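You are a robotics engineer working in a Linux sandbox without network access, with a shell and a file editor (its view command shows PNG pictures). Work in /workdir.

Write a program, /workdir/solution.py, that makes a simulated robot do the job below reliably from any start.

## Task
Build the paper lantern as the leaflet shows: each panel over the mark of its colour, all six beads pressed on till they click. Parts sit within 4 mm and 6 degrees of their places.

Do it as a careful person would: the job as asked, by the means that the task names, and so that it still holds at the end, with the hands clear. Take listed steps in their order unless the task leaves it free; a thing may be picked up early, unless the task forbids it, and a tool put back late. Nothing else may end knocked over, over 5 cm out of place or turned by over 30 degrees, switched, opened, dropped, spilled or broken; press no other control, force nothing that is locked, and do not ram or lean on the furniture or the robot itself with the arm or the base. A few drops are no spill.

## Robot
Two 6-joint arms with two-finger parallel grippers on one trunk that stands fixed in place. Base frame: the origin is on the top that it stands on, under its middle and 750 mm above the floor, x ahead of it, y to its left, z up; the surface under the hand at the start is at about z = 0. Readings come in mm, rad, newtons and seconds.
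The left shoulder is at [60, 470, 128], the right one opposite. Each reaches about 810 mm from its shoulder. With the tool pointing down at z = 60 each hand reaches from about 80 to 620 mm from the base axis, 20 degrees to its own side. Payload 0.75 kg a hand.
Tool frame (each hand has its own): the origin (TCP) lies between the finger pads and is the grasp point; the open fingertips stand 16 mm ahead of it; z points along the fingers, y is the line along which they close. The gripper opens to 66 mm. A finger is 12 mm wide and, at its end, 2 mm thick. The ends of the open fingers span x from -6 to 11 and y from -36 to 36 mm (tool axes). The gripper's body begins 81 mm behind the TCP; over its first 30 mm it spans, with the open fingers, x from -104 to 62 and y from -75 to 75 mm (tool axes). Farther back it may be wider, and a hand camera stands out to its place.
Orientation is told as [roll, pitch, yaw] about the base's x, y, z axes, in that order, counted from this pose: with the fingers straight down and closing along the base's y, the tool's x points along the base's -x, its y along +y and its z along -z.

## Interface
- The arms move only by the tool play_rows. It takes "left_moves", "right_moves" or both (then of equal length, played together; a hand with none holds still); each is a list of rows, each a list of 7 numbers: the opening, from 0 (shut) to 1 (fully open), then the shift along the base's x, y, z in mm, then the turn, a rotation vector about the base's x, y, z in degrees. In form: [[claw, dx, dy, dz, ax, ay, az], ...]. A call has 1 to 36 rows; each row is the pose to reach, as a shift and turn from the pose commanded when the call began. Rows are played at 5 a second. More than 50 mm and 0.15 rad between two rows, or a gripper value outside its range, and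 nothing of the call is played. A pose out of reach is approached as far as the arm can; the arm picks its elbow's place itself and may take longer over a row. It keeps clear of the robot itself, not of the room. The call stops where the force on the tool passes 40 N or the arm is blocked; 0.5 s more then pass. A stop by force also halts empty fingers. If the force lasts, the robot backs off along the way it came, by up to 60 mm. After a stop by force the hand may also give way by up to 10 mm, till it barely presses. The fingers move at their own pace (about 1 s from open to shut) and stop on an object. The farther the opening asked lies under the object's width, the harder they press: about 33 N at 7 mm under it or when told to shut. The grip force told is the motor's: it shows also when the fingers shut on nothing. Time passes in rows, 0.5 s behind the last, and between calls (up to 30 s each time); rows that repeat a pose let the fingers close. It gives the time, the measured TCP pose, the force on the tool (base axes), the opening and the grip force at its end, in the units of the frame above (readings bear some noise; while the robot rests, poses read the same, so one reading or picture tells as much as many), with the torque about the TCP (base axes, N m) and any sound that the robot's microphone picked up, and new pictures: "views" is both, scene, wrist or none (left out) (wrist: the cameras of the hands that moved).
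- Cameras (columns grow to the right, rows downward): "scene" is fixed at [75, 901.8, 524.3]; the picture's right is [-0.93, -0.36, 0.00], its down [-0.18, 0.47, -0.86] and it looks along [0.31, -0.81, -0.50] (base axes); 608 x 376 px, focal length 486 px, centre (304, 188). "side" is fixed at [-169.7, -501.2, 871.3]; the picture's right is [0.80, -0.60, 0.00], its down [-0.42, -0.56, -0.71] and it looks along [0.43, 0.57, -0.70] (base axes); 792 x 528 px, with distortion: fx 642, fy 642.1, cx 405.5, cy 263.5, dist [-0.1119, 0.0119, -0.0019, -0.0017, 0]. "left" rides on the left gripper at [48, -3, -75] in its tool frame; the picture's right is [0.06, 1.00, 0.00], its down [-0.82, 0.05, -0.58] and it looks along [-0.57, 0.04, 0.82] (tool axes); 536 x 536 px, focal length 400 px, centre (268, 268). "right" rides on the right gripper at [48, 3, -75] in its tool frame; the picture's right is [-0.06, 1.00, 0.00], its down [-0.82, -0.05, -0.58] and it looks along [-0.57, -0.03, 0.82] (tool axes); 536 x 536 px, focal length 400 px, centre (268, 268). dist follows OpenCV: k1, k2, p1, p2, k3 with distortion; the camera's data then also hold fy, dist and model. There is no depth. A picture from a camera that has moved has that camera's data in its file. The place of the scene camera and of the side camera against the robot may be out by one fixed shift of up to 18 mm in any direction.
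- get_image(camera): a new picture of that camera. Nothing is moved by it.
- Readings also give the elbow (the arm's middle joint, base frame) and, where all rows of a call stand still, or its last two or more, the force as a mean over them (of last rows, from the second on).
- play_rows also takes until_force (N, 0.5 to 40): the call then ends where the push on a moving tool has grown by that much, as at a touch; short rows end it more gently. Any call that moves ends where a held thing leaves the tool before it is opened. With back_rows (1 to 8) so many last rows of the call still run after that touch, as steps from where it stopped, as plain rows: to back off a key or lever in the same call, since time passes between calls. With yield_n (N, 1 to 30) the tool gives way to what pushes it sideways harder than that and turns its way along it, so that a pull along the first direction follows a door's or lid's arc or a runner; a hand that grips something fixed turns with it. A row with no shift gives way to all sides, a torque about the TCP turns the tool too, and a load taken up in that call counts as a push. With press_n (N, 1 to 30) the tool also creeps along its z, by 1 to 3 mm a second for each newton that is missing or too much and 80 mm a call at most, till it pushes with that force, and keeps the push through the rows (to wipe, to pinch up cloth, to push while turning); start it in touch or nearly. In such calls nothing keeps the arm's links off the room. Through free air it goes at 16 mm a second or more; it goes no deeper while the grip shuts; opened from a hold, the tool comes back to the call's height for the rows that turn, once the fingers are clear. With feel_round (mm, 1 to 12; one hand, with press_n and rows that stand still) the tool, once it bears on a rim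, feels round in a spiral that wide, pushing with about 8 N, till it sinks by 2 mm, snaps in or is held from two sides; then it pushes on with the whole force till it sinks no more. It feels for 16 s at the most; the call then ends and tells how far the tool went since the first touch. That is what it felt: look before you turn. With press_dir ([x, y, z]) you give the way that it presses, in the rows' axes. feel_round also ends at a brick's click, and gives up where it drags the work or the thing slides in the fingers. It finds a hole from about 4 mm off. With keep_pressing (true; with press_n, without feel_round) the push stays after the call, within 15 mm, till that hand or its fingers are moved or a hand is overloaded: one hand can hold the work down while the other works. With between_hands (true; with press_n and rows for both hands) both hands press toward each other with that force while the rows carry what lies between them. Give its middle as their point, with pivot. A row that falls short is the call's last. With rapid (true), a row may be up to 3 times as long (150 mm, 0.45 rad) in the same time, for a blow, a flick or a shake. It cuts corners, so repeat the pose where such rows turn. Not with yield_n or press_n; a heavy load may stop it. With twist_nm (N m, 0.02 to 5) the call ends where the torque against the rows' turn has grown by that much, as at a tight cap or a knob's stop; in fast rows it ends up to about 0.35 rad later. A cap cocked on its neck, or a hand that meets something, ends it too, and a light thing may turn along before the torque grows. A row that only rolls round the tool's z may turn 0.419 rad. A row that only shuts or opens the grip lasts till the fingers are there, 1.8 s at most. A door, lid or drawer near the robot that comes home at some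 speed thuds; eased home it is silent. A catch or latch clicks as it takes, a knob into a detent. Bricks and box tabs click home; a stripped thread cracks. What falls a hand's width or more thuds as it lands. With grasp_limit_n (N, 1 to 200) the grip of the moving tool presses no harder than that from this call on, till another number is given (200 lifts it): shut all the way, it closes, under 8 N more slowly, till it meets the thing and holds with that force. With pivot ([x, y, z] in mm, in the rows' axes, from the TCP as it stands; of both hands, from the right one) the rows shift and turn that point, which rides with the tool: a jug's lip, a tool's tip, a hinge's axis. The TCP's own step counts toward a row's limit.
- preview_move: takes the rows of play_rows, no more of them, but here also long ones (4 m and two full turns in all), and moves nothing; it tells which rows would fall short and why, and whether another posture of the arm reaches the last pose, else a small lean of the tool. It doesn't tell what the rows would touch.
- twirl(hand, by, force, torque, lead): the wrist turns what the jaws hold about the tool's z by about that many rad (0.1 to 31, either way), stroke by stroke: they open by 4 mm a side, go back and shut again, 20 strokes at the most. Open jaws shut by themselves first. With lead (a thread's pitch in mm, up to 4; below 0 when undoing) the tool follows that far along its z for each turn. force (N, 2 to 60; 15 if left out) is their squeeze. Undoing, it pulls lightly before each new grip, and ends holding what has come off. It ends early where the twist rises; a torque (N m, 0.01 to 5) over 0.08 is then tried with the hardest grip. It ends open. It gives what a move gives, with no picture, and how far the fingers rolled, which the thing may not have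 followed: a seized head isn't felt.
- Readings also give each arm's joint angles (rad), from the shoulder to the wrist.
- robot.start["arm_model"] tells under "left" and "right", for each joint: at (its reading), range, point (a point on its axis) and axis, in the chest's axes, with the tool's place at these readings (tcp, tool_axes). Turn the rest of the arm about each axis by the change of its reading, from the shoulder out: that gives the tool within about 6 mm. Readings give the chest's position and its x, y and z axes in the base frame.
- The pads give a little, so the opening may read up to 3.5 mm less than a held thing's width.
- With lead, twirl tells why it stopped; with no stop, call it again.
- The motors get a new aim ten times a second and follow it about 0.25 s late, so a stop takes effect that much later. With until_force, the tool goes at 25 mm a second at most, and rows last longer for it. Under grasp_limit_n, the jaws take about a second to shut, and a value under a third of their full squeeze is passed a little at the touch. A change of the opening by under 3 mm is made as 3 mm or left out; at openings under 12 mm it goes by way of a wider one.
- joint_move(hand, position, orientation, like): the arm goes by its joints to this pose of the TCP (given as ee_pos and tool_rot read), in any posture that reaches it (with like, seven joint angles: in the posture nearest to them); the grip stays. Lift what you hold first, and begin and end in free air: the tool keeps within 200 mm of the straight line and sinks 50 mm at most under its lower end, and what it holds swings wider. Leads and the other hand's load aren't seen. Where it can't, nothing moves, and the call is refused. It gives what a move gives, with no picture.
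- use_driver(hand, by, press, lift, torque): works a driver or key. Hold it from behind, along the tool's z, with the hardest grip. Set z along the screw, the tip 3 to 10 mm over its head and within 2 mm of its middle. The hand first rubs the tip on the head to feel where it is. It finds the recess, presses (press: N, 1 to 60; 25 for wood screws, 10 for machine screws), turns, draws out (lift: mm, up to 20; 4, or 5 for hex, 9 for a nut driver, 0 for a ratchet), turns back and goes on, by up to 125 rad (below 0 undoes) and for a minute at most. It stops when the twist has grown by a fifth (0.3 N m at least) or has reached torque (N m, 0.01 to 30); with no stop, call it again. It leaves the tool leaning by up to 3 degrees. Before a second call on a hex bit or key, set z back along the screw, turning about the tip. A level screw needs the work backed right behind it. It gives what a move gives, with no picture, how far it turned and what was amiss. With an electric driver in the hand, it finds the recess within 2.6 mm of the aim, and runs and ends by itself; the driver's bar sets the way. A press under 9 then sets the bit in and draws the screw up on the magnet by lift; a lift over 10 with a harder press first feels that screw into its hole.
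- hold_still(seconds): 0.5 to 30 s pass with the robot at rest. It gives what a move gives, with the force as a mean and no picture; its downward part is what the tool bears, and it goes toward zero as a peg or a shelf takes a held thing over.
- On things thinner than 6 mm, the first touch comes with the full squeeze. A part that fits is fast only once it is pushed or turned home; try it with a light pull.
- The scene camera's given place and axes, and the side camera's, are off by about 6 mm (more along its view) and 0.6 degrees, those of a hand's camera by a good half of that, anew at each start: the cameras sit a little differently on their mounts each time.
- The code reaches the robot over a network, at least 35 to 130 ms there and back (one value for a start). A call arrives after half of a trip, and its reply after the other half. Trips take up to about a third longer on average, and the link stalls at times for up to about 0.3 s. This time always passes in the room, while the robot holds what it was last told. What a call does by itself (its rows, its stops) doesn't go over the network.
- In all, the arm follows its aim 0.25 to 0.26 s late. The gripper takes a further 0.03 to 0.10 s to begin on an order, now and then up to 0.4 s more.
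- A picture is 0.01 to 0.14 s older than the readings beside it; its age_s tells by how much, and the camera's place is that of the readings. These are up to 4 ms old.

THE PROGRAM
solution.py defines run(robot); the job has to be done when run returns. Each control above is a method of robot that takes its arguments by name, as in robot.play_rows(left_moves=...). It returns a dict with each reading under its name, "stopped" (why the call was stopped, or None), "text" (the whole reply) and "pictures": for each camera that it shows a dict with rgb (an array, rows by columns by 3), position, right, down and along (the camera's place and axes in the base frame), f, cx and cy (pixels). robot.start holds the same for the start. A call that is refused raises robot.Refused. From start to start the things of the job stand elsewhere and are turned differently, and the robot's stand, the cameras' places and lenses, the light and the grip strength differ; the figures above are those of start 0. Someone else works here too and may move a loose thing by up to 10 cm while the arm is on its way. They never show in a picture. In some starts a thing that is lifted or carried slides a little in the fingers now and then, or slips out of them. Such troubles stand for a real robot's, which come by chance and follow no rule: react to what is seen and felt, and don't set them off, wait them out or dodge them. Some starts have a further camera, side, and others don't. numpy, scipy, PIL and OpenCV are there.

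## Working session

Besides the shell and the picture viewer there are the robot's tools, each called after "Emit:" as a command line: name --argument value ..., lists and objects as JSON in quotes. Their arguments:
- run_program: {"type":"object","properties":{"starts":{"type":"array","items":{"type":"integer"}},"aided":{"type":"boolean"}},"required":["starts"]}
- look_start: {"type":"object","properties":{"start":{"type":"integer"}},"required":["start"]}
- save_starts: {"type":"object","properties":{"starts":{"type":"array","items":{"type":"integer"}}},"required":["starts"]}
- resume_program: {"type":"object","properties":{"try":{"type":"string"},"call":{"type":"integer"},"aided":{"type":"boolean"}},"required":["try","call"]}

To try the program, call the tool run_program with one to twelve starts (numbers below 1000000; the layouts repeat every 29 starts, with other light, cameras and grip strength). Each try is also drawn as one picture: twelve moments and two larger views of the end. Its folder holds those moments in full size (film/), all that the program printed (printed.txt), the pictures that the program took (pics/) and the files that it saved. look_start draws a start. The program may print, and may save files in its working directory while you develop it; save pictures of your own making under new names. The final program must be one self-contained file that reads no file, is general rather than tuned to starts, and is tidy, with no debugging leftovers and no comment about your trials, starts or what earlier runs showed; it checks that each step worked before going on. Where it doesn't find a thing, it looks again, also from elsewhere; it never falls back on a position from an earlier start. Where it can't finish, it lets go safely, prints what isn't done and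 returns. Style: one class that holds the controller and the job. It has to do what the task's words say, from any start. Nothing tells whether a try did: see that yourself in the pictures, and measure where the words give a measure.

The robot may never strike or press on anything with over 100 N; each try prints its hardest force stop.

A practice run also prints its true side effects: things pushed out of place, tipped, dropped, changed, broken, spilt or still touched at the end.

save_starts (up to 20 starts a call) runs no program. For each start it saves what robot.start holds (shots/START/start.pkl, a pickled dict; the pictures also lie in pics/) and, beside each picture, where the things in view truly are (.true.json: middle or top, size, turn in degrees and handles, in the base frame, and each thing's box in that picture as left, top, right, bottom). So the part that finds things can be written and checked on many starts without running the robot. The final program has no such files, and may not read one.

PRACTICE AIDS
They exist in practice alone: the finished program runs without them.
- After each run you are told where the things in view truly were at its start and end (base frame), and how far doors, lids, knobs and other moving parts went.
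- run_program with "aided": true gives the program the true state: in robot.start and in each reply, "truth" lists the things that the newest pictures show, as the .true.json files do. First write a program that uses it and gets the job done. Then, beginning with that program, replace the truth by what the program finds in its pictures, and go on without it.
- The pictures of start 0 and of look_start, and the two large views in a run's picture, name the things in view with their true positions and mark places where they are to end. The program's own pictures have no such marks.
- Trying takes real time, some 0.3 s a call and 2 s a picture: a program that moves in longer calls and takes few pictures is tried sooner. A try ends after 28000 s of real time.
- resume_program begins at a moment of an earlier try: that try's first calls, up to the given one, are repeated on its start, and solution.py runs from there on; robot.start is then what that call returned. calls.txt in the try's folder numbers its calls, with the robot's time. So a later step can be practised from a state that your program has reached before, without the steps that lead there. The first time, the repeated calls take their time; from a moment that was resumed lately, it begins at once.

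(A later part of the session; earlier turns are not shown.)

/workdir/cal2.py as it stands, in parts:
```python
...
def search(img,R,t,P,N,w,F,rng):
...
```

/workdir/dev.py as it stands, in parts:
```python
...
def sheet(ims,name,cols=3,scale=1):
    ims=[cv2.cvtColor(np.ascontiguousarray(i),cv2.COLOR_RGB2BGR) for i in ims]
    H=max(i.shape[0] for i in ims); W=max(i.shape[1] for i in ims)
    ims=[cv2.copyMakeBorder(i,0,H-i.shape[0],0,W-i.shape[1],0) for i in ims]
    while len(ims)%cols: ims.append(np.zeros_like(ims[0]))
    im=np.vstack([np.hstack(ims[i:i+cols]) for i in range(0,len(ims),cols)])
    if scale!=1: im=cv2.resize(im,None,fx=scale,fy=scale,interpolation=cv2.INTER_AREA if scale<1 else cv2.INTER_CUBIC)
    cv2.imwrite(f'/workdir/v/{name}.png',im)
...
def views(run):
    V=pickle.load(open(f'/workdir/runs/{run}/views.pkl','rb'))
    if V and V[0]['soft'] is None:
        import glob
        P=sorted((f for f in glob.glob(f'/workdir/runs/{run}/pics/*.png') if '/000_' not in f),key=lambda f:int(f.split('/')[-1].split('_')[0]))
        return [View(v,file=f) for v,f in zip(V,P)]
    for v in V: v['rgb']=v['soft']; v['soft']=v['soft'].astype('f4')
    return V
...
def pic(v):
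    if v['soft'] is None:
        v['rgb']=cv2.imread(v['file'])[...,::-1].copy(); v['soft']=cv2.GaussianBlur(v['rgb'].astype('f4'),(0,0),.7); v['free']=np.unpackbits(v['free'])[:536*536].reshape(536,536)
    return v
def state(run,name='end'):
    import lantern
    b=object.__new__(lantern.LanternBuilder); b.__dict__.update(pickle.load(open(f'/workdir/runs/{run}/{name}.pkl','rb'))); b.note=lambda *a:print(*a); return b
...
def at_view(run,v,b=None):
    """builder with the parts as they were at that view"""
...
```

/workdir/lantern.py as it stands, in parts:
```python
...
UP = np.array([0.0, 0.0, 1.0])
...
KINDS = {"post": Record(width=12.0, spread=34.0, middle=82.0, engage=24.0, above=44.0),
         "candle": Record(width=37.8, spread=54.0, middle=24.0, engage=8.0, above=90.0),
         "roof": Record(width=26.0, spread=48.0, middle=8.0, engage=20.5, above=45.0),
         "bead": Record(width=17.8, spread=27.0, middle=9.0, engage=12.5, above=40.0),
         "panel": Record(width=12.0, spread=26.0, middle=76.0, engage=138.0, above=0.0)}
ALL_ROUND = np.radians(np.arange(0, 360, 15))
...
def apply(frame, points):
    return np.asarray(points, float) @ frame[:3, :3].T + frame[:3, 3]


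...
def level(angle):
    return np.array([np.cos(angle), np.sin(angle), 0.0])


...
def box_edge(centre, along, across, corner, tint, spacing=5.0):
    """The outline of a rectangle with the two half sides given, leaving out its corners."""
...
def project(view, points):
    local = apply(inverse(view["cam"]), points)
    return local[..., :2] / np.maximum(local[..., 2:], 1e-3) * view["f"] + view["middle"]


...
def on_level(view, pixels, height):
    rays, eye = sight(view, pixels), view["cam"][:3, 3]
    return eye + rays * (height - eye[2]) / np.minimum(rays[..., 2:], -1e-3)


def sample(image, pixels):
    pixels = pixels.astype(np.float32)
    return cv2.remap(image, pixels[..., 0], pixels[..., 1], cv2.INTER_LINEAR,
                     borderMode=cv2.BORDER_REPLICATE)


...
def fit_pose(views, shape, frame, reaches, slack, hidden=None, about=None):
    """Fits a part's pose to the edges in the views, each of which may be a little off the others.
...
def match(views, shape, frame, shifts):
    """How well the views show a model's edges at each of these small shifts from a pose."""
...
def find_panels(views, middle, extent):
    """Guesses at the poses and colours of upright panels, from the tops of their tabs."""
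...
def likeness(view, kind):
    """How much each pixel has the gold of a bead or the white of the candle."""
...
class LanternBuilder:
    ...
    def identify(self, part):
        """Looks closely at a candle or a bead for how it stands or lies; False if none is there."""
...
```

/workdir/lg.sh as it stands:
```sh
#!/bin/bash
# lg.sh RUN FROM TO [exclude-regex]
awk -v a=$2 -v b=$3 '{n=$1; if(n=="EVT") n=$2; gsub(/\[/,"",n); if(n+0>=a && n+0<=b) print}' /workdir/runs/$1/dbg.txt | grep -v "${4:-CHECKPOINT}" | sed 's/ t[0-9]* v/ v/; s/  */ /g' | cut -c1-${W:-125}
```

```bash
cd /workdir; ./lg.sh 034_start5 125 235 'CHECKPOINT\|  fit' | head -70; cat dev.py | head -70
```

```text
[126 v32] locate verify post 1 share 0.62 good 49 [-0.1 -0.3 -0. ] [ 0.1 -0. 0.4]
[126 v32] plan left post [472. 509. 7.] score 11.5 lean 0 cpu 0.4
[128 v33] locate take post 1 share 0.72 good 58 [-0.3 -0.4 -0. ] [1.1 1.6 0.1]
[130 v33] settle 1.15 in 2
[131 v33] slide lag [ 0.4 -0.8 0.6] [1.4, 0.1, 2.1] open 34.6
[132 v33] grip left 0 -> 10.4 32.4
[135 v34] locate check_hold post 1 share 0.65 good 67 [-0.1 -0.4 -0.1] [ 2.2 0. -1.3]
[135 v34] hold post [-0.3 -0.2 0.1] [-0.5 0.3 1. ] open 10.4
[136 v34] settle 0.77 in 1
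[137 v34] slide lag [-0. 0.7 0.7] [-0.2, -2.3, 1.7] open 10.4
[138 v34] slide lag [-0. 0.4 1.3] [1.0, 0.4, 5.2] open 10.4
[139 v34] grip left 34.0 -> 34.6 0.1
[141 v35] locate verify post 1 share 0.66 good 54 [-0.5 -0.2 -0. ] [ 1.1 -2.3 0.1]
[157 v43] identify candle False [169.9 163. 28.7] tilt 90
[157 v43] TROUBLE the candle is not where it was take_upright:1507 < set_candle:1551 < build:1744
EVT 181 309.8 None ["left hand out of reach, approached as far as the arm can: row 29 (row 29: the arm would meet the robot's
[182 v52] identify candle True [204.7 427.7 8.4] tilt 0
[214 v52] plan left candle [205. 428. 8.] score -0.3 lean 22 cpu 6.2
[217 v53] locate take candle 1 share 0.73 good 91 [-0.3 0.2 0. ] [-0.3 -1.1 0.1]
[218 v53] settle 0.65 in 1
[219 v53] slide lag [0.7 0.3 0.3] [1.2, -0.4, 2.4] open 54.4
[220 v53] grip left 0 -> 36.4 32.8
[224 v53] TROUBLE no clear way travel:941 < go:947 < put:1388 < set_candle:1552 < build:1744
[233 v54] NO BASE
[235 v55] NO BASE
import cv2, numpy as np, pickle
from scipy.spatial.transform import Rotation as Rot
R0=np.diag([-1.,1,-1])
def RR(rpy): return Rot.from_euler('xyz',rpy).as_matrix()@R0
def load(run): return pickle.load(open(f'/workdir/runs/{run}/log.pkl','rb'))
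def shots(L):
    out=[]; last=None
    for n,h,o in L:
        if n in('move','start'): last=o
        else: out.append((n,h,o['pictures'][h],last))
    return out
def sheet(ims,name,cols=3,scale=1):
    ims=[cv2.cvtColor(np.ascontiguousarray(i),cv2.COLOR_RGB2BGR) for i in ims]
    H=max(i.shape[0] for i in ims); W=max(i.shape[1] for i in ims)
    ims=[cv2.copyMakeBorder(i,0,H-i.shape[0],0,W-i.shape[1],0) for i in ims]
    while len(ims)%cols: ims.append(np.zeros_like(ims[0]))
    im=np.vstack([np.hstack(ims[i:i+cols]) for i in range(0,len(ims),cols)])
    if scale!=1: im=cv2.resize(im,None,fx=scale,fy=scale,interpolation=cv2.INTER_AREA if scale<1 else cv2.INTER_CUBIC)
    cv2.imwrite(f'/workdir/v/{name}.png',im)
import sys; sys.path.insert(0,'/workdir')
np.set_printoptions(suppress=True,linewidth=170,precision=2)
def views(run):
    V=pickle.load(open(f'/workdir/runs/{run}/views.pkl','rb'))
    if V and V[0]['soft'] is None:
        import glob
        P=sorted((f for f in glob.glob(f'/workdir/runs/{run}/pics/*.png') if '/000_' not in f),key=lambda f:int(f.split('/')[-1].split('_')[0]))
        return [View(v,file=f) for v,f in zip(V,P)]
    for v in V: v['rgb']=v['soft']; v['soft']=v['soft'].astype('f4')
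    return V
def View(v,file): v['file']=file; return v
def pic(v):
    if v['soft'] is None:
        v['rgb']=cv2.imread(v['file'])[...,::-1].copy(); v['soft']=cv2.GaussianBlur(v['rgb'].astype('f4'),(0,0),.7); v['free']=np.unpackbits(v['free'])[:536*536].reshape(536,536)
    return v
def state(run,name='end'):
    import lantern
    b=object.__new__(lantern.LanternBuilder); b.__dict__.update(pickle.load(open(f'/workdir/runs/{run}/{name}.pkl','rb'))); b.note=lambda *a:print(*a); return b
def draw(v,P,k=1,col=(0,255,255),im=None):
    import lantern
    if im is None: im=cv2.resize(v['rgb'],None,fx=k,fy=k,interpolation=cv2.INTER_CUBIC)
    for u in lantern.project(v,np.asarray(P)[:,:3]):
        if np.abs(u).max()<2000: cv2.circle(im,tuple(((u+.5)*k-.5).round().astype(int).tolist()),1 if k>1 else 0,col,-1)
    return im
def rectify(v,origin,ex,ey,xr,yr,k=8,grid=5):
    import lantern
    xs=np.arange(xr[0],xr[1],1/k); ys=np.arange(yr[1],yr[0],-1/k)
    P=np.array(origin)+xs[None,:,None]*np.array(ex)+ys[:,None,None]*np.array(ey)
    u=lantern.project(v,P).astype('f4'); im=cv2.remap(v['rgb'],u[...,0],u[...,1],cv2.INTER_CUBIC)
    if grid:
        for x in range(int(np.ceil(xr[0]/grid))*grid,int(xr[1]),grid):
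            for y in range(int(np.ceil(yr[0]/grid))*grid,int(yr[1]),grid):
                cv2.circle(im,(int((x-xr[0])*k),int((yr[1]-y)*k)),1 if (x%(2*grid) or y%(2*grid)) else 2,(0,0,255),-1)
        for y in range(int(np.ceil(yr[0]/grid/2))*grid*2,int(yr[1]),grid*2): cv2.putText(im,str(y),(0,int((yr[1]-y)*k)),0,.4,(0,255,255))
        for x in range(int(np.ceil(xr[0]/grid/2))*grid*2,int(xr[1]),grid*2): cv2.putText(im,str(x),(int((x-xr[0])*k),10),0,.4,(0,255,255))
    return im
def tri(*obs):
    import lantern
    rs=[(v['cam'][:3,3],lantern.sight(v,u)) for v,u in obs]
    return np.linalg.solve(sum(np.eye(3)-np.outer(r,r) for p,r in rs),sum((np.eye(3)-np.outer(r,r))@p for p,r in rs))
def at_view(run,v,b=None):
    """builder with the parts as they were at that view"""
    import lantern
    b=b or state(run); b.parts=[b.new_part(k,F) for k,F in v['parts']]; b.base=[p for p in b.parts if p.kind=='base'][0]
    for p in b.parts:
        if p.kind=='roof': b.roof=p
        if p.kind not in('base','foot','pole') and np.linalg.norm(p.frame[:2,3]-b.base.frame[:2,3])<90 and not any(np.allclose(F,p.frame,atol=2) for k,F in v['held']): p.seat=lantern.inverse(b.base.frame)@p.frame
        if p.kind=='panel':
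            c=lantern.apply(p.frame,76*lantern.UP); T=[t for t in v['truth'] or [] if 'panel' in t['name']]
            p.colour=min(T,key=lambda t:np.linalg.norm(c-t['centre']))['name'].split()[0] if T else 'red'
    return b
```

```bash
cd /workdir; ./lg.sh 034_start5 235 300 'CHECKPOINT\|  fit\|EVT.*reach' | head -50; echo ------; ./lg.sh 034_start8 170 270 'CHECKPOINT\|  fit\|EVT.*reach' | grep -i -A3 candle | head -60
```

```text
[235 v55] NO BASE
[241 v57] locate check_hold candle 1 share 0.69 good 75 [ 0.3 0.3 -0. ] [ 1.4 -0.7 -0.4]
[241 v57] hold candle [ 0.1 0.4 -0. ] [-1.7 0. 0.7] open 36.4
[244 v57] settle 0.44 in 3
[245 v57] slide lag [-0.5 -1.4 5.6] [-7.4, 6.3, 20.0] open 36.4
[247 v58] locate check_hold candle 1 share 0.65 good 70 [ 0.1 -0. 0.1] [ 0.7 1.1 -0.4]
[247 v58] hold candle [-0. -0. -0.1] [ 0. 0. -0.] open 36.4
[249 v58] settle 0.57 in 2
[250 v58] slide lag [-0.8 -1.2 5.6] [-5.9, 8.1, 18.1] open 36.4
[252 v59] locate check_hold candle 1 share 0.66 good 72 [ 0.1 0. -0.3] [ 1. 0.9 -0.3]
[252 v59] hold candle [ 0.2 -0. 0.2] [ 0. -0. -0.] open 36.4
[256 v59] settle 0.82 in 4
[257 v59] slide lag [-0.9 -0.8 5.6] [-5.5, 5.9, 13.3] open 36.4
[259 v59] TROUBLE the candle does not go on put:1397 < set_candle:1552 < build:1744
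[263 v60] NO BASE
[266 v61] NO BASE
[272 v63] locate check_hold candle 1 share 0.70 good 75 [ 0. -0. -0.1] [ 0.6 1. -0.3]
[272 v63] hold candle [0. 0. 0.] [-0. -0. 0.1] open 36.4
[275 v63] settle 0.32 in 3
[276 v63] slide lag [-0.7 -1.6 6. ] [-6.8, 4.5, 17.4] open 36.4
[278 v64] locate check_hold candle 1 share 0.64 good 69 [ 0. 0. -0.] [ 0.8 0.8 -0. ]
[278 v64] hold candle [0.1 0. 0. ] [ 0. -0. -0.1] open 36.4
[281 v64] settle 0.63 in 3
[282 v64] slide lag [-0.4 0.2 1. ] [0.1, -1.6, 6.3] open 36.4
[283 v64] slide lag [-0.3 -0.2 2.5] [-3.3, 2.7, 7.5] open 36.4
[284 v64] grip left 54.0 -> 54.4 0.1
[286 v65] locate verify candle 1 share 0.74 good 67 [ 0.3 -0.3 0. ] [0.8 0.5 0.6]
------
[171 v43] locate take candle 1 share 0.79 good 96 [-0.1 -0. 0. ] [-0.2 -0.3 -0.1]
[172 v43] settle 1.09 in 1
[173 v43] slide lag [-1.2 0.1 0.3] [-0.2, -1.8, 1.4] open 53.5
[174 v43] grip left 0 -> 36.3 33.1
[178 v44] locate check_hold candle 1 share 0.65 good 68 [ 0.4 -0. -0.3] [-0.1 -0.8 0.3]
[178 v44] hold candle [-0.1 0.2 0.3] [-0.1 -0.7 0.4] open 36.3
[185 v44] settle 1.33 in 7
[186 v44] slide lag [ 0.1 -0.3 4.9] [-3.5, 7.3, 14.7] open 36.3
[188 v45] locate check_hold candle 1 share 0.69 good 73 [ 0. -0.1 -0.2] [ 0.1 -0.2 0.3]
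[188 v45] hold candle [ 0. -0.1 0.2] [ 0. -0. -0.] open 36.3
[191 v45] settle 0.19 in 3
[192 v45] slide lag [ 0.4 -0.6 5.7] [-3.8, 5.2, 15.1] open 36.3
[194 v46] locate check_hold candle 1 share 0.68 good 72 [ 0. 0.1 -0.1] [-0. -0.4 0.4]
[194 v46] hold candle [0. 0.1 0. ] [0. 0. 0.] open 36.3
[199 v46] settle 0.80 in 5
[200 v46] slide lag [ 0.1 -0.1 4.8] [-3.2, 5.3, 14.3] open 36.3
[202 v46] TROUBLE the candle does not go on put:1397 < set_candle:1552 < build:1744
[206 v47] NO BASE
[209 v48] NO BASE
[215 v50] locate check_hold candle 1 share 0.71 good 76 [ 0. 0. -0.2] [-0. -0.2 0.1]
[215 v50] hold candle [0.1 0. 0.1] [ 0. 0. -0.] open 36.3
[218 v50] settle 0.27 in 3
[219 v50] slide lag [-0.6 0.3 0.3] [0.2, -0.3, 4.0] open 36.3
[220 v50] slide lag [-0.5 0.2 1.8] [-2.3, 1.0, 6.4] open 36.3
--
[223 v51] locate verify candle 1 share 0.81 good 65 [-0.2 0.1 -0. ] [-1. -0.9 0.9]
[245 v61] plan left roof [ 192. -108. 7.] score 8.9 lean 10 cpu 0.3
[245 v61] plan right roof [ 192. -108. 7.] score -3.8 lean 50 cpu 1.9
[247 v62] locate take roof 1 share 0.67 good 159 [-0.1 -0.1 -0. ] [-1.4 -0.7 0.4]
```

```bash
cd /workdir; nproc; python3 - <<'E'
import glob,re,numpy as np
for f in sorted(glob.glob('runs/0[23]*/dbg.txt')):
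    n=0;big=[]
    for l in open(f):
        m=re.search(r'\[(\d+) .*hold (\w+) \[(.*?)\] \[(.*?)\]',l)
        if m and 'locate' not in l:
            n+=1; r=np.array(m[3].split(),float); t=np.array(m[4].split(),float)
            if np.abs(r).max()>2.5 or np.abs(t).max()>2.6: big.append((m[1],m[2],r.tolist(),t.tolist()))
    if n>3: print(f.split('/')[1],n,big[:6])
E
```

```text
2
034_start12 18 [('62', 'post', [0.2, 1.1, 0.0], [-1.6, -0.5, 2.9]), ('684', 'bead', [-0.2, -0.6, -0.2], [1.3, -0.5, -7.5]), ('708', 'bead', [-0.0, 3.3, -0.3], [-1.5, -0.3, 1.3])]
034_start17 23 [('63', 'post', [0.1, -0.3, 0.0], [-0.9, 1.4, 3.6]), ('433', 'bead', [-0.0, -0.2, -0.0], [-2.8, 1.1, -0.2]), ('717', 'panel', [-0.1, -0.0, -1.3], [-0.5, 1.6, 2.7]), ('784', 'panel', [-0.1, -0.1, -1.0], [0.0, 3.1, 1.2]), ('813', 'panel', [-0.1, 2.9, -1.7], [-0.5, 2.7, 2.8])]
034_start5 28 [('79', 'post', [0.5, 0.2, -0.0], [1.4, 0.1, -5.2]), ('85', 'post', [0.0, 0.3, 0.0], [-2.4, 0.3, 7.1])]
034_start8 31 [('1000', 'panel', [-0.3, 0.5, 0.4], [-3.1, -0.2, 2.8])]
```

```bash
cd /workdir; grep -h "TROUBLE" runs/034*/dbg.txt | cut -c1-170; ./lg.sh 034_start12 835 885 'CHECKPOINT\|  fit\|EVT.*reach' | head -48
```

```text
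[379 t630 v90] TROUBLE the fingers missed the bead close_on:1343 < take:1333 < rearrange:1500 < take_upright:1511 < set_bead:1580 < build:1744
[881 t1161 v137] TROUBLE the panel does not enter the base insert_panel:1707 < set_panel:1618 < build:1744
[921 t1253 v146] TROUBLE no clear way travel:941 < go:947 < hand_over:1656 < set_panel:1617 < build:1744
[924 t1256 v147] TROUBLE no clear way travel:941 < go:947 < park:1154 < recover:1731 < build:1740
[928 t1261 v148] TROUBLE no clear way travel:941 < go:947 < park:1154 < recover:1731 < build:1740
[932 t1265 v149] TROUBLE no clear way travel:941 < go:947 < park:1154 < recover:1731 < build:1740
[936 t1269 v150] TROUBLE no clear way travel:941 < go:947 < park:1154 < recover:1731 < build:1740
[940 t1273 v151] TROUBLE no clear way travel:941 < go:947 < park:1154 < recover:1731 < build:1740
[399 t622 v89] TROUBLE the bead is not where it was take:1331 < take_upright:1510 < set_bead:1580 < build:1744
[824 t1276 v151] TROUBLE the panel does not enter the base insert_panel:1707 < set_panel:1618 < build:1744
[843 t1323 v155] TROUBLE the panel does not enter the base insert_panel:1707 < set_panel:1618 < build:1744
[157 t274 v43] TROUBLE the candle is not where it was take_upright:1507 < set_candle:1551 < build:1744
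[224 t332 v53] TROUBLE no clear way travel:941 < go:947 < put:1388 < set_candle:1552 < build:1744
[259 t395 v59] TROUBLE the candle does not go on put:1397 < set_candle:1552 < build:1744
[529 t835 v120] TROUBLE the bead is not where it was take:1331 < rearrange:1500 < take_upright:1511 < set_bead:1580 < build:1744
[608 t989 v142] TROUBLE the bead is not where it was take_upright:1507 < set_bead:1580 < build:1744
[630 t1026 v151] TROUBLE the bead is not where it was take_upright:1507 < set_bead:1580 < build:1744
[683 t1120 v168] TROUBLE the bead is not where it was take_upright:1507 < set_bead:1580 < build:1744
[202 t331 v46] TROUBLE the candle does not go on put:1397 < set_candle:1552 < build:1744
[294 t498 v72] TROUBLE the fingers missed the bead close_on:1343 < take:1333 < rearrange:1500 < take_upright:1511 < set_bead:1580 < build:1744
[326 t533 v81] TROUBLE no room to take the bead take:1325 < rearrange:1500 < take_upright:1511 < set_bead:1580 < build:1744
[354 t573 v90] TROUBLE no room to take the bead take:1325 < rearrange:1500 < take_upright:1511 < set_bead:1580 < build:1744
[382 t614 v99] TROUBLE no room to take the bead take:1325 < rearrange:1500 < take_upright:1511 < set_bead:1580 < build:1744
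[837 v130] slide lag [ 0.3 -0.3 0.1] [0.1, 0.1, 2.8] open 30.4
[838 v130] grip left 0 -> 15.2 32.9
[840 v130] grip left 24 -> 23.9 0.0
[841 v130] push 12 [222.05 240.69 176.61] [-0.8, 1.6, 0.0] open 24.3
[842 v130] grip left 30 -> 30.0 0.0
[847 v133] locate verify bead 1 share 0.51 good 30 [-0.3 0.3 0. ] [ 0.2 -0.5 -0.6]
[848 v133] plan right panel [478. -56. 6.] score -2.5 lean 50 cpu 0.1
[848 v133] plan right panel [478. -56. 6.] score -inf lean False cpu 0.0
[848 v133] plan right panel [ 438. -146. 6.] score 4.9 lean 50 cpu 0.0
[848 v133] plan right panel [ 438. -146. 6.] score -inf lean False cpu 0.0
[850 v134] locate take panel 1 share 0.62 good 51 [0.1 0.3 0.1] [-1.3 0.4 -0.1]
[853 v134] settle 1.05 in 3
[854 v134] slide lag [ 0.3 -1.1 -0.8] [0.9, -0.3, 2.3] open 25.8
[855 v134] grip right 0 -> 11.0 33.2
[859 v135] locate hand_over panel 1 share 0.51 good 53 [-0.9 0.8 -1.4] [-1.9 -1.7 -0.2]
[861 v135] settle 1.19 in 2
[862 v135] slide lag [1.4 0.7 0.1] [0.8, 0.1, 3.5] open 26.2
[863 v135] grip left 0 -> 10.6 33.0
[864 v135] grip right 26.0 -> 25.8 0.1
[870 v137] locate check_hold panel 2 share 0.45 good 123 [ 1.4 0.1 -0.4] [-0.7 3.1 0.2]
[870 v137] hold panel [0.2 1.5 0.3] [-0.7 -0.6 -1. ] open 10.6
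[873 v137] settle 0.31 in 3
[874 v137] glide True [ 0.3 22.9 156.1] [-4.0, 4.7, -4.7] open 10.6
[875 v137] glide True [ 3.1 13.5 157.9] [0.7, 2.5, 3.7] open 10.6
[876 v137] glide False [ 4.7 13.9 165.2] [-1.3, 3.3, 15.3] open 11.0
[877 v137] glide False [ 3.8 13. 165.6] [-1.5, 3.7, 14.9] open 11.0
[878 v137] glide False [ 5.4 12.2 165.4] [-0.6, 3.3, 13.5] open 11.0
[879 v137] glide False [ 3. 12.3 165.6] [-2.5, 3.9, 16.2] open 11.0
[880 v137] glide False [ 5.3 12.4 165.1] [0.7, 2.6, 14.2] open 11.0
[881 v137] glide True [ -2.4 35.8 152.7] [-5.9, 2.8, -6.5] open 10.6
[881 v137] TROUBLE the panel does not enter the base insert_panel:1707 < set_panel:1618 < build:1744
```

```bash
cd /workdir; W=260 ./lg.sh 034_start12 370 379 'CHECKPOINT\|  fit' | tail -7;  W=260 ./lg.sh 034_start8 284 296 'CHECKPOINT\|  fit' | tail -7; ./lg.sh 034_start12 676 712 'CHECKPOINT\|  fit\|EVT' | head -30; ./lg.sh 034_start5 590 700 'CHECKPOINT\|  fit\|EVT' | grep identify
```

```text
[372 v89] plan left bead [179. 516. 3.] score -18.5 lean 100 cpu 2.9
[375 v90] locate take bead 1 share 0.58 good 28 [0. 0.1 0. ] [-3.5 0.1 0.2]
[376 v90] settle 0.83 in 1
EVT 377 626.7 None ["left hand out of reach, approached as far as the arm can: row 3 (row 3: the arm would meet the robot's body; short by 6.0 mm and 0.0 rad)"]
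[377 v90] slide lag [0.9 0.7 5.7] [1.0, -0.9, 1.3] open 26.6
[378 v90] grip left 27.0 -> 26.6 0.1
[379 v90] TROUBLE the fingers missed the bead close_on:1343 < take:1333 < rearrange:1500 < take_upright:1511 < set_bead:1580 < build:1744
[286 v71] plan left bead [200. 332. 8.] score -15.7 lean 57 cpu 3.7
[289 v72] locate take bead 1 share 0.79 good 51 [ 0. -0.4 0. ] [ 0.2 0.6 -0.2]
[291 v72] settle 0.87 in 2
EVT 292 494.9 None ["left hand out of reach, approached as far as the arm can: row 3 (row 3: the arm would meet the robot's body; short by 7.0 mm and 0.0 rad)"]
[292 v72] slide lag [-4.6 -1. 5.2] [-3.3, -1.1, 5.4] open 26.7
[293 v72] grip left 27.0 -> 26.7 0.1
[294 v72] TROUBLE the fingers missed the bead close_on:1343 < take:1333 < rearrange:1500 < take_upright:1511 < set_bead:1580 < build:1744
[677 v99] settle 0.38 in 2
[678 v99] slide lag [-0.2 0.6 -0.2] [1.5, -1.3, 4.0] open 26.6
[679 v99] grip left 0 -> 16.7 32.8
[684 v100] locate check_hold bead 1 share 0.45 good 15 [-0.1 0.7 -0.1] [-3.7 -1.6 6.2]
[684 v100] hold bead [-0.2 -0.6 -0.2] [ 1.3 -0.5 -7.5] open 16.7
[686 v100] settle 2.06 in 2
[687 v100] slide lag [ 1.8 -0.2 3.7] [-2.0, 0.4, 10.2] open 16.7
[688 v100] grip left 27.0 -> 26.2 0.0
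[696 v103] identify bead True [309.1 368.8 16.5] tilt 94
[698 v103] plan left bead [309. 369. 17.] score -10.5 lean 50 cpu 2.3
[701 v104] locate take bead 1 share 0.57 good 34 [ 0. -0.3 0. ] [-1.7 -0. -0.1]
[703 v104] settle 0.54 in 2
[704 v104] slide lag [1.3 0.2 2.3] [7.2, 0.2, 1.3] open 27.0
[705 v104] grip left 0 -> 16.7 32.9
[708 v105] locate check_hold bead 1 share 0.56 good 21 [1.8 2.7 0.2] [-0.3 -0.2 -2. ]
[708 v105] hold bead [-0. 3.3 -0.3] [-1.5 -0.3 1.3] open 16.7
[709 v105] settle 1.43 in 1
[710 v105] slide lag [ 0. 0.2 -0.5] [1.2, -1.8, 4.2] open 16.7
[711 v105] grip left 27.0 -> 27.0 0.1
[608 v142] identify bead False [409.1 506.3 6.9] tilt 0
[630 v151] identify bead False [409.1 506.2 6.8] tilt 0
[652 v160] identify bead True [374.6 563.4 -1.1] tilt 0
[683 v168] identify bead False [336.6 566.6 -1. ] tilt 0
```

```bash
cd /workdir; cat > t20.py <<'E'
from dev import *
from lantern import *
import re,sys
for run in ('034_start5','034_start8','034_start12','034_start17'):
    V=views(run); b=state(run)
    idx=[i for i,v in enumerate(V) if v['hand']=='right' and on_level(v,np.array([268,300.]),148)[0]>340 and on_level(v,np.array([268,300.]),148)[1]<20 and not v['held'][:0] and v['opening']>20]
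    groups=[]
    for i in idx:
        if groups and i-groups[-1][-1]==1: groups[-1].append(i)
        else: groups.append([i])
    for g in groups:
        if len(g)<3: continue
        g=g[-4:]; W=[pic(V[i]) for i in g]
        middle=np.array([428,b.base.frame[1,3]-290,8.])
        print(run,g,[round(np.linalg.norm(w['cam'][:3,3]-middle-140*UP)) for w in W],[round(w['opening']) for w in W])
        T=[t for t in W[0]['truth'] if 'panel' in t['name']]
        for f,c in find_panels(W,middle,(100,140)):
            fit=fit_pose(W,functools.partial(panel_model,c),f,(4,2),(0.03,0.03,0.1,4,4,1))
            top=match(W,box_edge(152 * UP, (6, 0, 0), (0, 28, 0), 2, "any", 6),fit.frame,np.zeros((1,3)))[0]
            print('  ',c,f[:2,3].round(),'share %.2f top %.2f'%(fit.share,top),'d %.0f'%min([np.linalg.norm(np.array(t['centre'][:2])-fit.frame[:2,3]) for t in T] or [-1]),end=';')
        print()
E
python3 t20.py
```

```text
034_start5 [71, 72, 73, 74] [251, 248, 245, 201] [66, 66, 66, 66]
   red [468. -56.] share 0.42 top 0.97 d 5;   yellow [422. -54.] share 0.33 top 0.97 d 5;   red [ 420. -144.] share 0.50 top 0.98 d 5;   yellow [ 374. -142.] share 0.36 top 0.99 d 8;   green [ 466. -146.] share 0.44 top 0.96 d 6;   green [376. -54.] share 0.42 top 0.93 d 5;   yellow [422. -72.] share 0.20 top 0.71 d 18;   yellow [ 374. -132.] share 0.25 top 0.69 d 14;   yellow [422. -38.] share 0.20 top 0.69 d 19;   yellow [ 374. -118.] share 0.19 top 0.68 d 28;   green [ 464. -160.] share 0.15 top 0.69 d 15;   red [ 420. -128.] share 0.20 top 0.66 d 19;   yellow [410. -62.] share 0.24 top 0.64 d 8;   yellow [ 374. -158.] share 0.23 top 0.64 d 16;
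034_start8 [57, 58, 59, 60] [249, 244, 248, 201] [66, 66, 66, 66]
   yellow [440. -74.] share 0.24 top 0.95 d 13;   green [394. -72.] share 0.39 top 0.96 d 11;   red [486. -76.] share 0.30 top 0.91 d 13;   red [ 436. -164.] share 0.38 top 0.95 d 11;   green [ 482. -166.] share 0.28 top 0.89 d 11;   yellow [ 390. -162.] share 0.30 top 0.97 d 12;   green [ 392. -106.] share 0.15 top 0.69 d 33;   yellow [ 392. -138.] share 0.15 top 0.67 d 29;   yellow [ 392. -128.] share 0.17 top 0.68 d 39;   red [ 436. -178.] share 0.14 top 0.65 d 17;   yellow [ 392. -148.] share 0.13 top 0.69 d 21;   green [ 482. -150.] share 0.16 top 0.66 d 20;   red [ 438. -138.] share 0.16 top 0.60 d 31;   red [486. -66.] share 0.21 top 0.63 d 18;
034_start12 [51, 52, 53, 54] [248, 249, 250, 197] [66, 66, 66, 66]
   yellow [436. -58.] share 0.20 top 0.97 d 3;   red [482. -54.] share 0.31 top 0.94 d 4;   green [ 486. -144.] share 0.28 top 0.94 d 6;   green [390. -60.] share 0.39 top 0.98 d 3;   red [ 440. -146.] share 0.33 top 0.92 d 5;   yellow [ 396. -148.] share 0.26 top 0.95 d 7;   yellow [434. -44.] share 0.15 top 0.65 d 15;   red [ 442. -162.] share 0.17 top 0.69 d 13;   yellow [ 396. -158.] share 0.19 top 0.69 d 8;   green [390. -44.] share 0.21 top 0.64 d 19;   red [480. -42.] share 0.16 top 0.66 d 16;   yellow [ 394. -132.] share 0.12 top 0.65 d 21;   green [392. -82.] share 0.17 top 0.66 d 20;   green [392. -92.] share 0.15 top 0.62 d 31;
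034_start12 [142, 143, 144, 145] [251, 250, 196, 149] [26, 26, 26, 26]
   red [482. -56.] share 0.24 top 0.89 d 4;   yellow [436. -58.] share 0.15 top 0.85 d 2;   green [ 486. -144.] share 0.35 top 0.90 d 6;   yellow [ 396. -148.] share 0.23 top 0.95 d 7;   yellow [ 396. -158.] share 0.16 top 0.67 d 8;   green [ 486. -130.] share 0.13 top 0.66 d 18;   yellow [ 394. -132.] share 0.10 top 0.64 d 21;   red [482. -74.] share 0.16 top 0.64 d 17;   green [ 484. -120.] share 0.09 top 0.61 d 30;   green [ 488. -160.] share 0.12 top 0.64 d 12;   yellow [ 396. -168.] share 0.12 top 0.64 d 18;   yellow [436. -44.] share 0.10 top 0.59 d 16;   yellow [438. -78.] share 0.12 top 0.57 d 19;   yellow [ 398. -180.] share 0.09 top 0.53 d 30;
034_start17 [56, 57, 58, 59] [246, 245, 242, 198] [66, 66, 66, 66]
   yellow [438. -17.] share 0.23 top 0.97 d 4;   red [484. -17.] share 0.35 top 0.94 d 3;   green [392. -15.] share 0.46 top 1.00 d 2;   green [ 480. -107.] share 0.37 top 0.98 d 4;   red [ 434. -105.] share 0.40 top 0.97 d 3;   yellow [ 390. -103.] share 0.31 top 0.98 d 2;   yellow [390. -87.] share 0.17 top 0.72 d 16;   yellow [438.  -7.] share 0.20 top 0.70 d 6;   green [392. -31.] share 0.23 top 0.70 d 19;   yellow [438. -31.] share 0.19 top 0.69 d 20;   green [392.  -3.] share 0.25 top 0.66 d 9;   green [ 480. -123.] share 0.16 top 0.64 d 19;   red [ 434. -123.] share 0.18 top 0.69 d 22;   red [486.  -5.] share 0.19 top 0.64 d 8;
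```

```bash
cd /workdir; cat > t21.py <<'E'
from dev import *
from lantern import *
run='034_start5'
V=views(run); b=state(run,'t608')
print([(p.kind,p.frame[:3,3].round().tolist()) for p in b.parts if p.kind in('cup','bead') and p.seat is None])
ims=[]
for i in (139,140,141,165,166,167):
    v=pic(V[i]); ims.append(v['rgb'])
sheet(ims,'a',3,.7)
E
python3 t21.py
```

```text
[('cup', [473.0, 359.0, 8.0]), ('cup', [472.0, 509.0, 8.0]), ('cup', [415.0, 435.0, 8.0]), ('cup', [473.0, 434.0, 8.0]), ('cup', [412.0, 360.0, 8.0]), ('cup', [415.0, 508.0, 8.0]), ('bead', [337.0, 563.0, 5.0]), ('bead', [409.0, 506.0, 7.0])]
```

View /workdir/v/a.png

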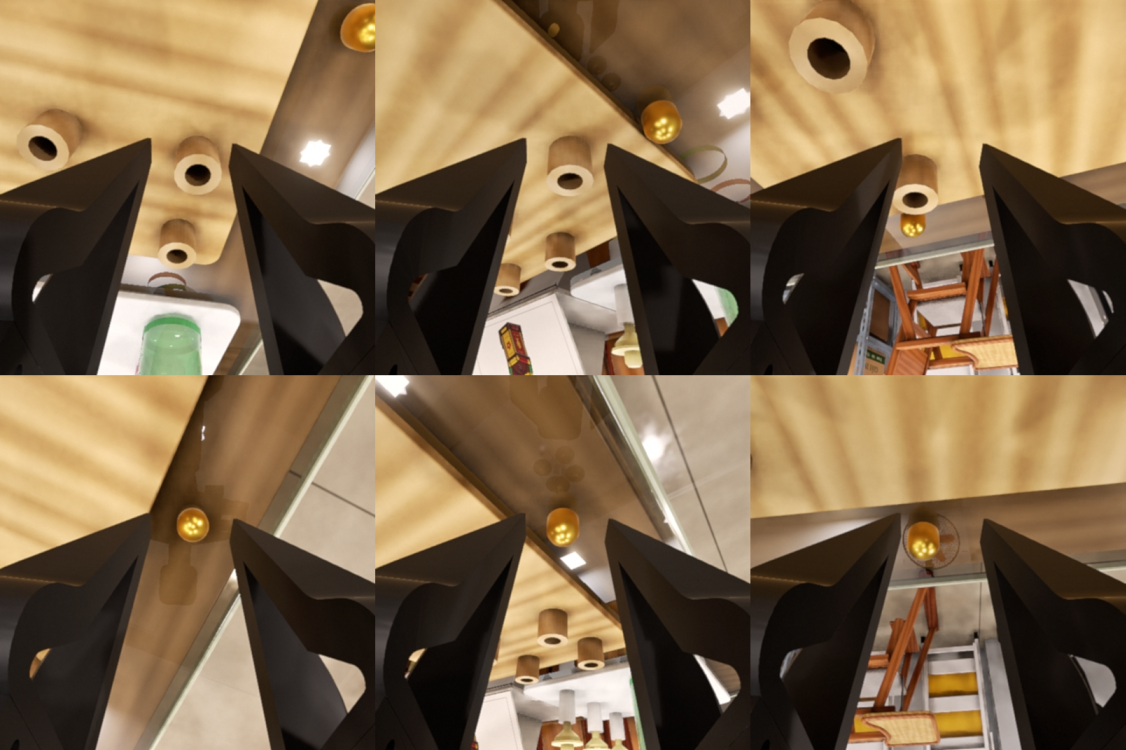

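```bash
cd /workdir; cat > t22.py <<'E'
from dev import *
from lantern import *
import re,sys
for run in ('034_start5','034_start8','034_start12','034_start17'):
    V=views(run); out=[]
    for l in open(f'runs/{run}/dbg.txt'):
        m=re.search(r'v(\d+)\] identify (\w+) (\w+) \[(.*?)\] tilt (\d+)',l)
        if not m: continue
        n=int(m[1]); W=[pic(V[i]) for i in range(n-3,n)]; b=at_view(run,W[-1]); p=np.array(m[4].split(),float)
        part=min((q for q in b.parts if q.kind==m[2]),key=lambda q:np.linalg.norm(q.frame[:3,3]-p))
        b.see=lambda *a:W; sh=[]; f0=b.fit
        def fit(*a,**k):
            r=f0(*a,**k); sh.append(r); return r
        b.fit=fit; b.identify(part)
        share=[r.share for r in sh if np.allclose(r.frame[:3,3],part.frame[:3,3])][-1]
        k=KINDS[part.kind]; c=apply(part.frame,k.middle*UP)
        pts=c+np.array([r*level(a) for r in(.15,.3) for a in ALL_ROUND])*k.width
        lk=[sample(likeness(v,part.kind),project(v,pts)[None]).mean() for v in W]
        out.append(f"{m[2][0]}{m[3][0]} {share:.2f}/{np.mean(lk):.2f}")
    print(run,', '.join(out))
E
python3 t22.py
```

```text
034_start5 cF 0.16/0.00, cT 0.70/0.56, bT 0.62/0.79, bT 0.47/0.68, bT 0.43/0.75, bT 0.66/0.61, bT 0.57/0.62, bT 0.46/0.52, bT 0.51/0.52, bT 0.67/0.62, bF 0.22/0.17, bF 0.26/0.17, bT 0.41/0.68, bF 0.36/0.69, bT 0.41/0.66
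034_start8 cT 0.80/0.68, bT 0.59/0.70, bT 0.61/0.79, bT 0.50/0.75, bT 0.48/0.74, bT 0.65/0.72, bT 0.56/0.73, bT 0.77/0.69, bT 0.69/0.66, bT 0.57/0.77, bT 0.68/0.65, bT 0.68/0.71, bT 0.62/0.65, bT 0.76/0.69, bT 0.67/0.64, bT 0.72/0.61, bT 0.69/0.62, bT 0.70/0.64
034_start12 cT 0.81/0.74, bT 0.58/0.62, bT 0.71/0.79, bT 0.61/0.64, bT 0.76/0.46, bT 0.70/0.59, bT 0.54/0.60, bT 0.68/0.59, bT 0.61/0.66, bT 0.54/0.59
034_start17 cT 0.72/1.00, cT 0.84/0.65, bT 0.63/0.73, bT 0.64/0.68, bT 0.46/0.48, bT 0.68/0.73, bT 0.68/0.79, bT 0.69/0.83, bT 0.72/0.60
```

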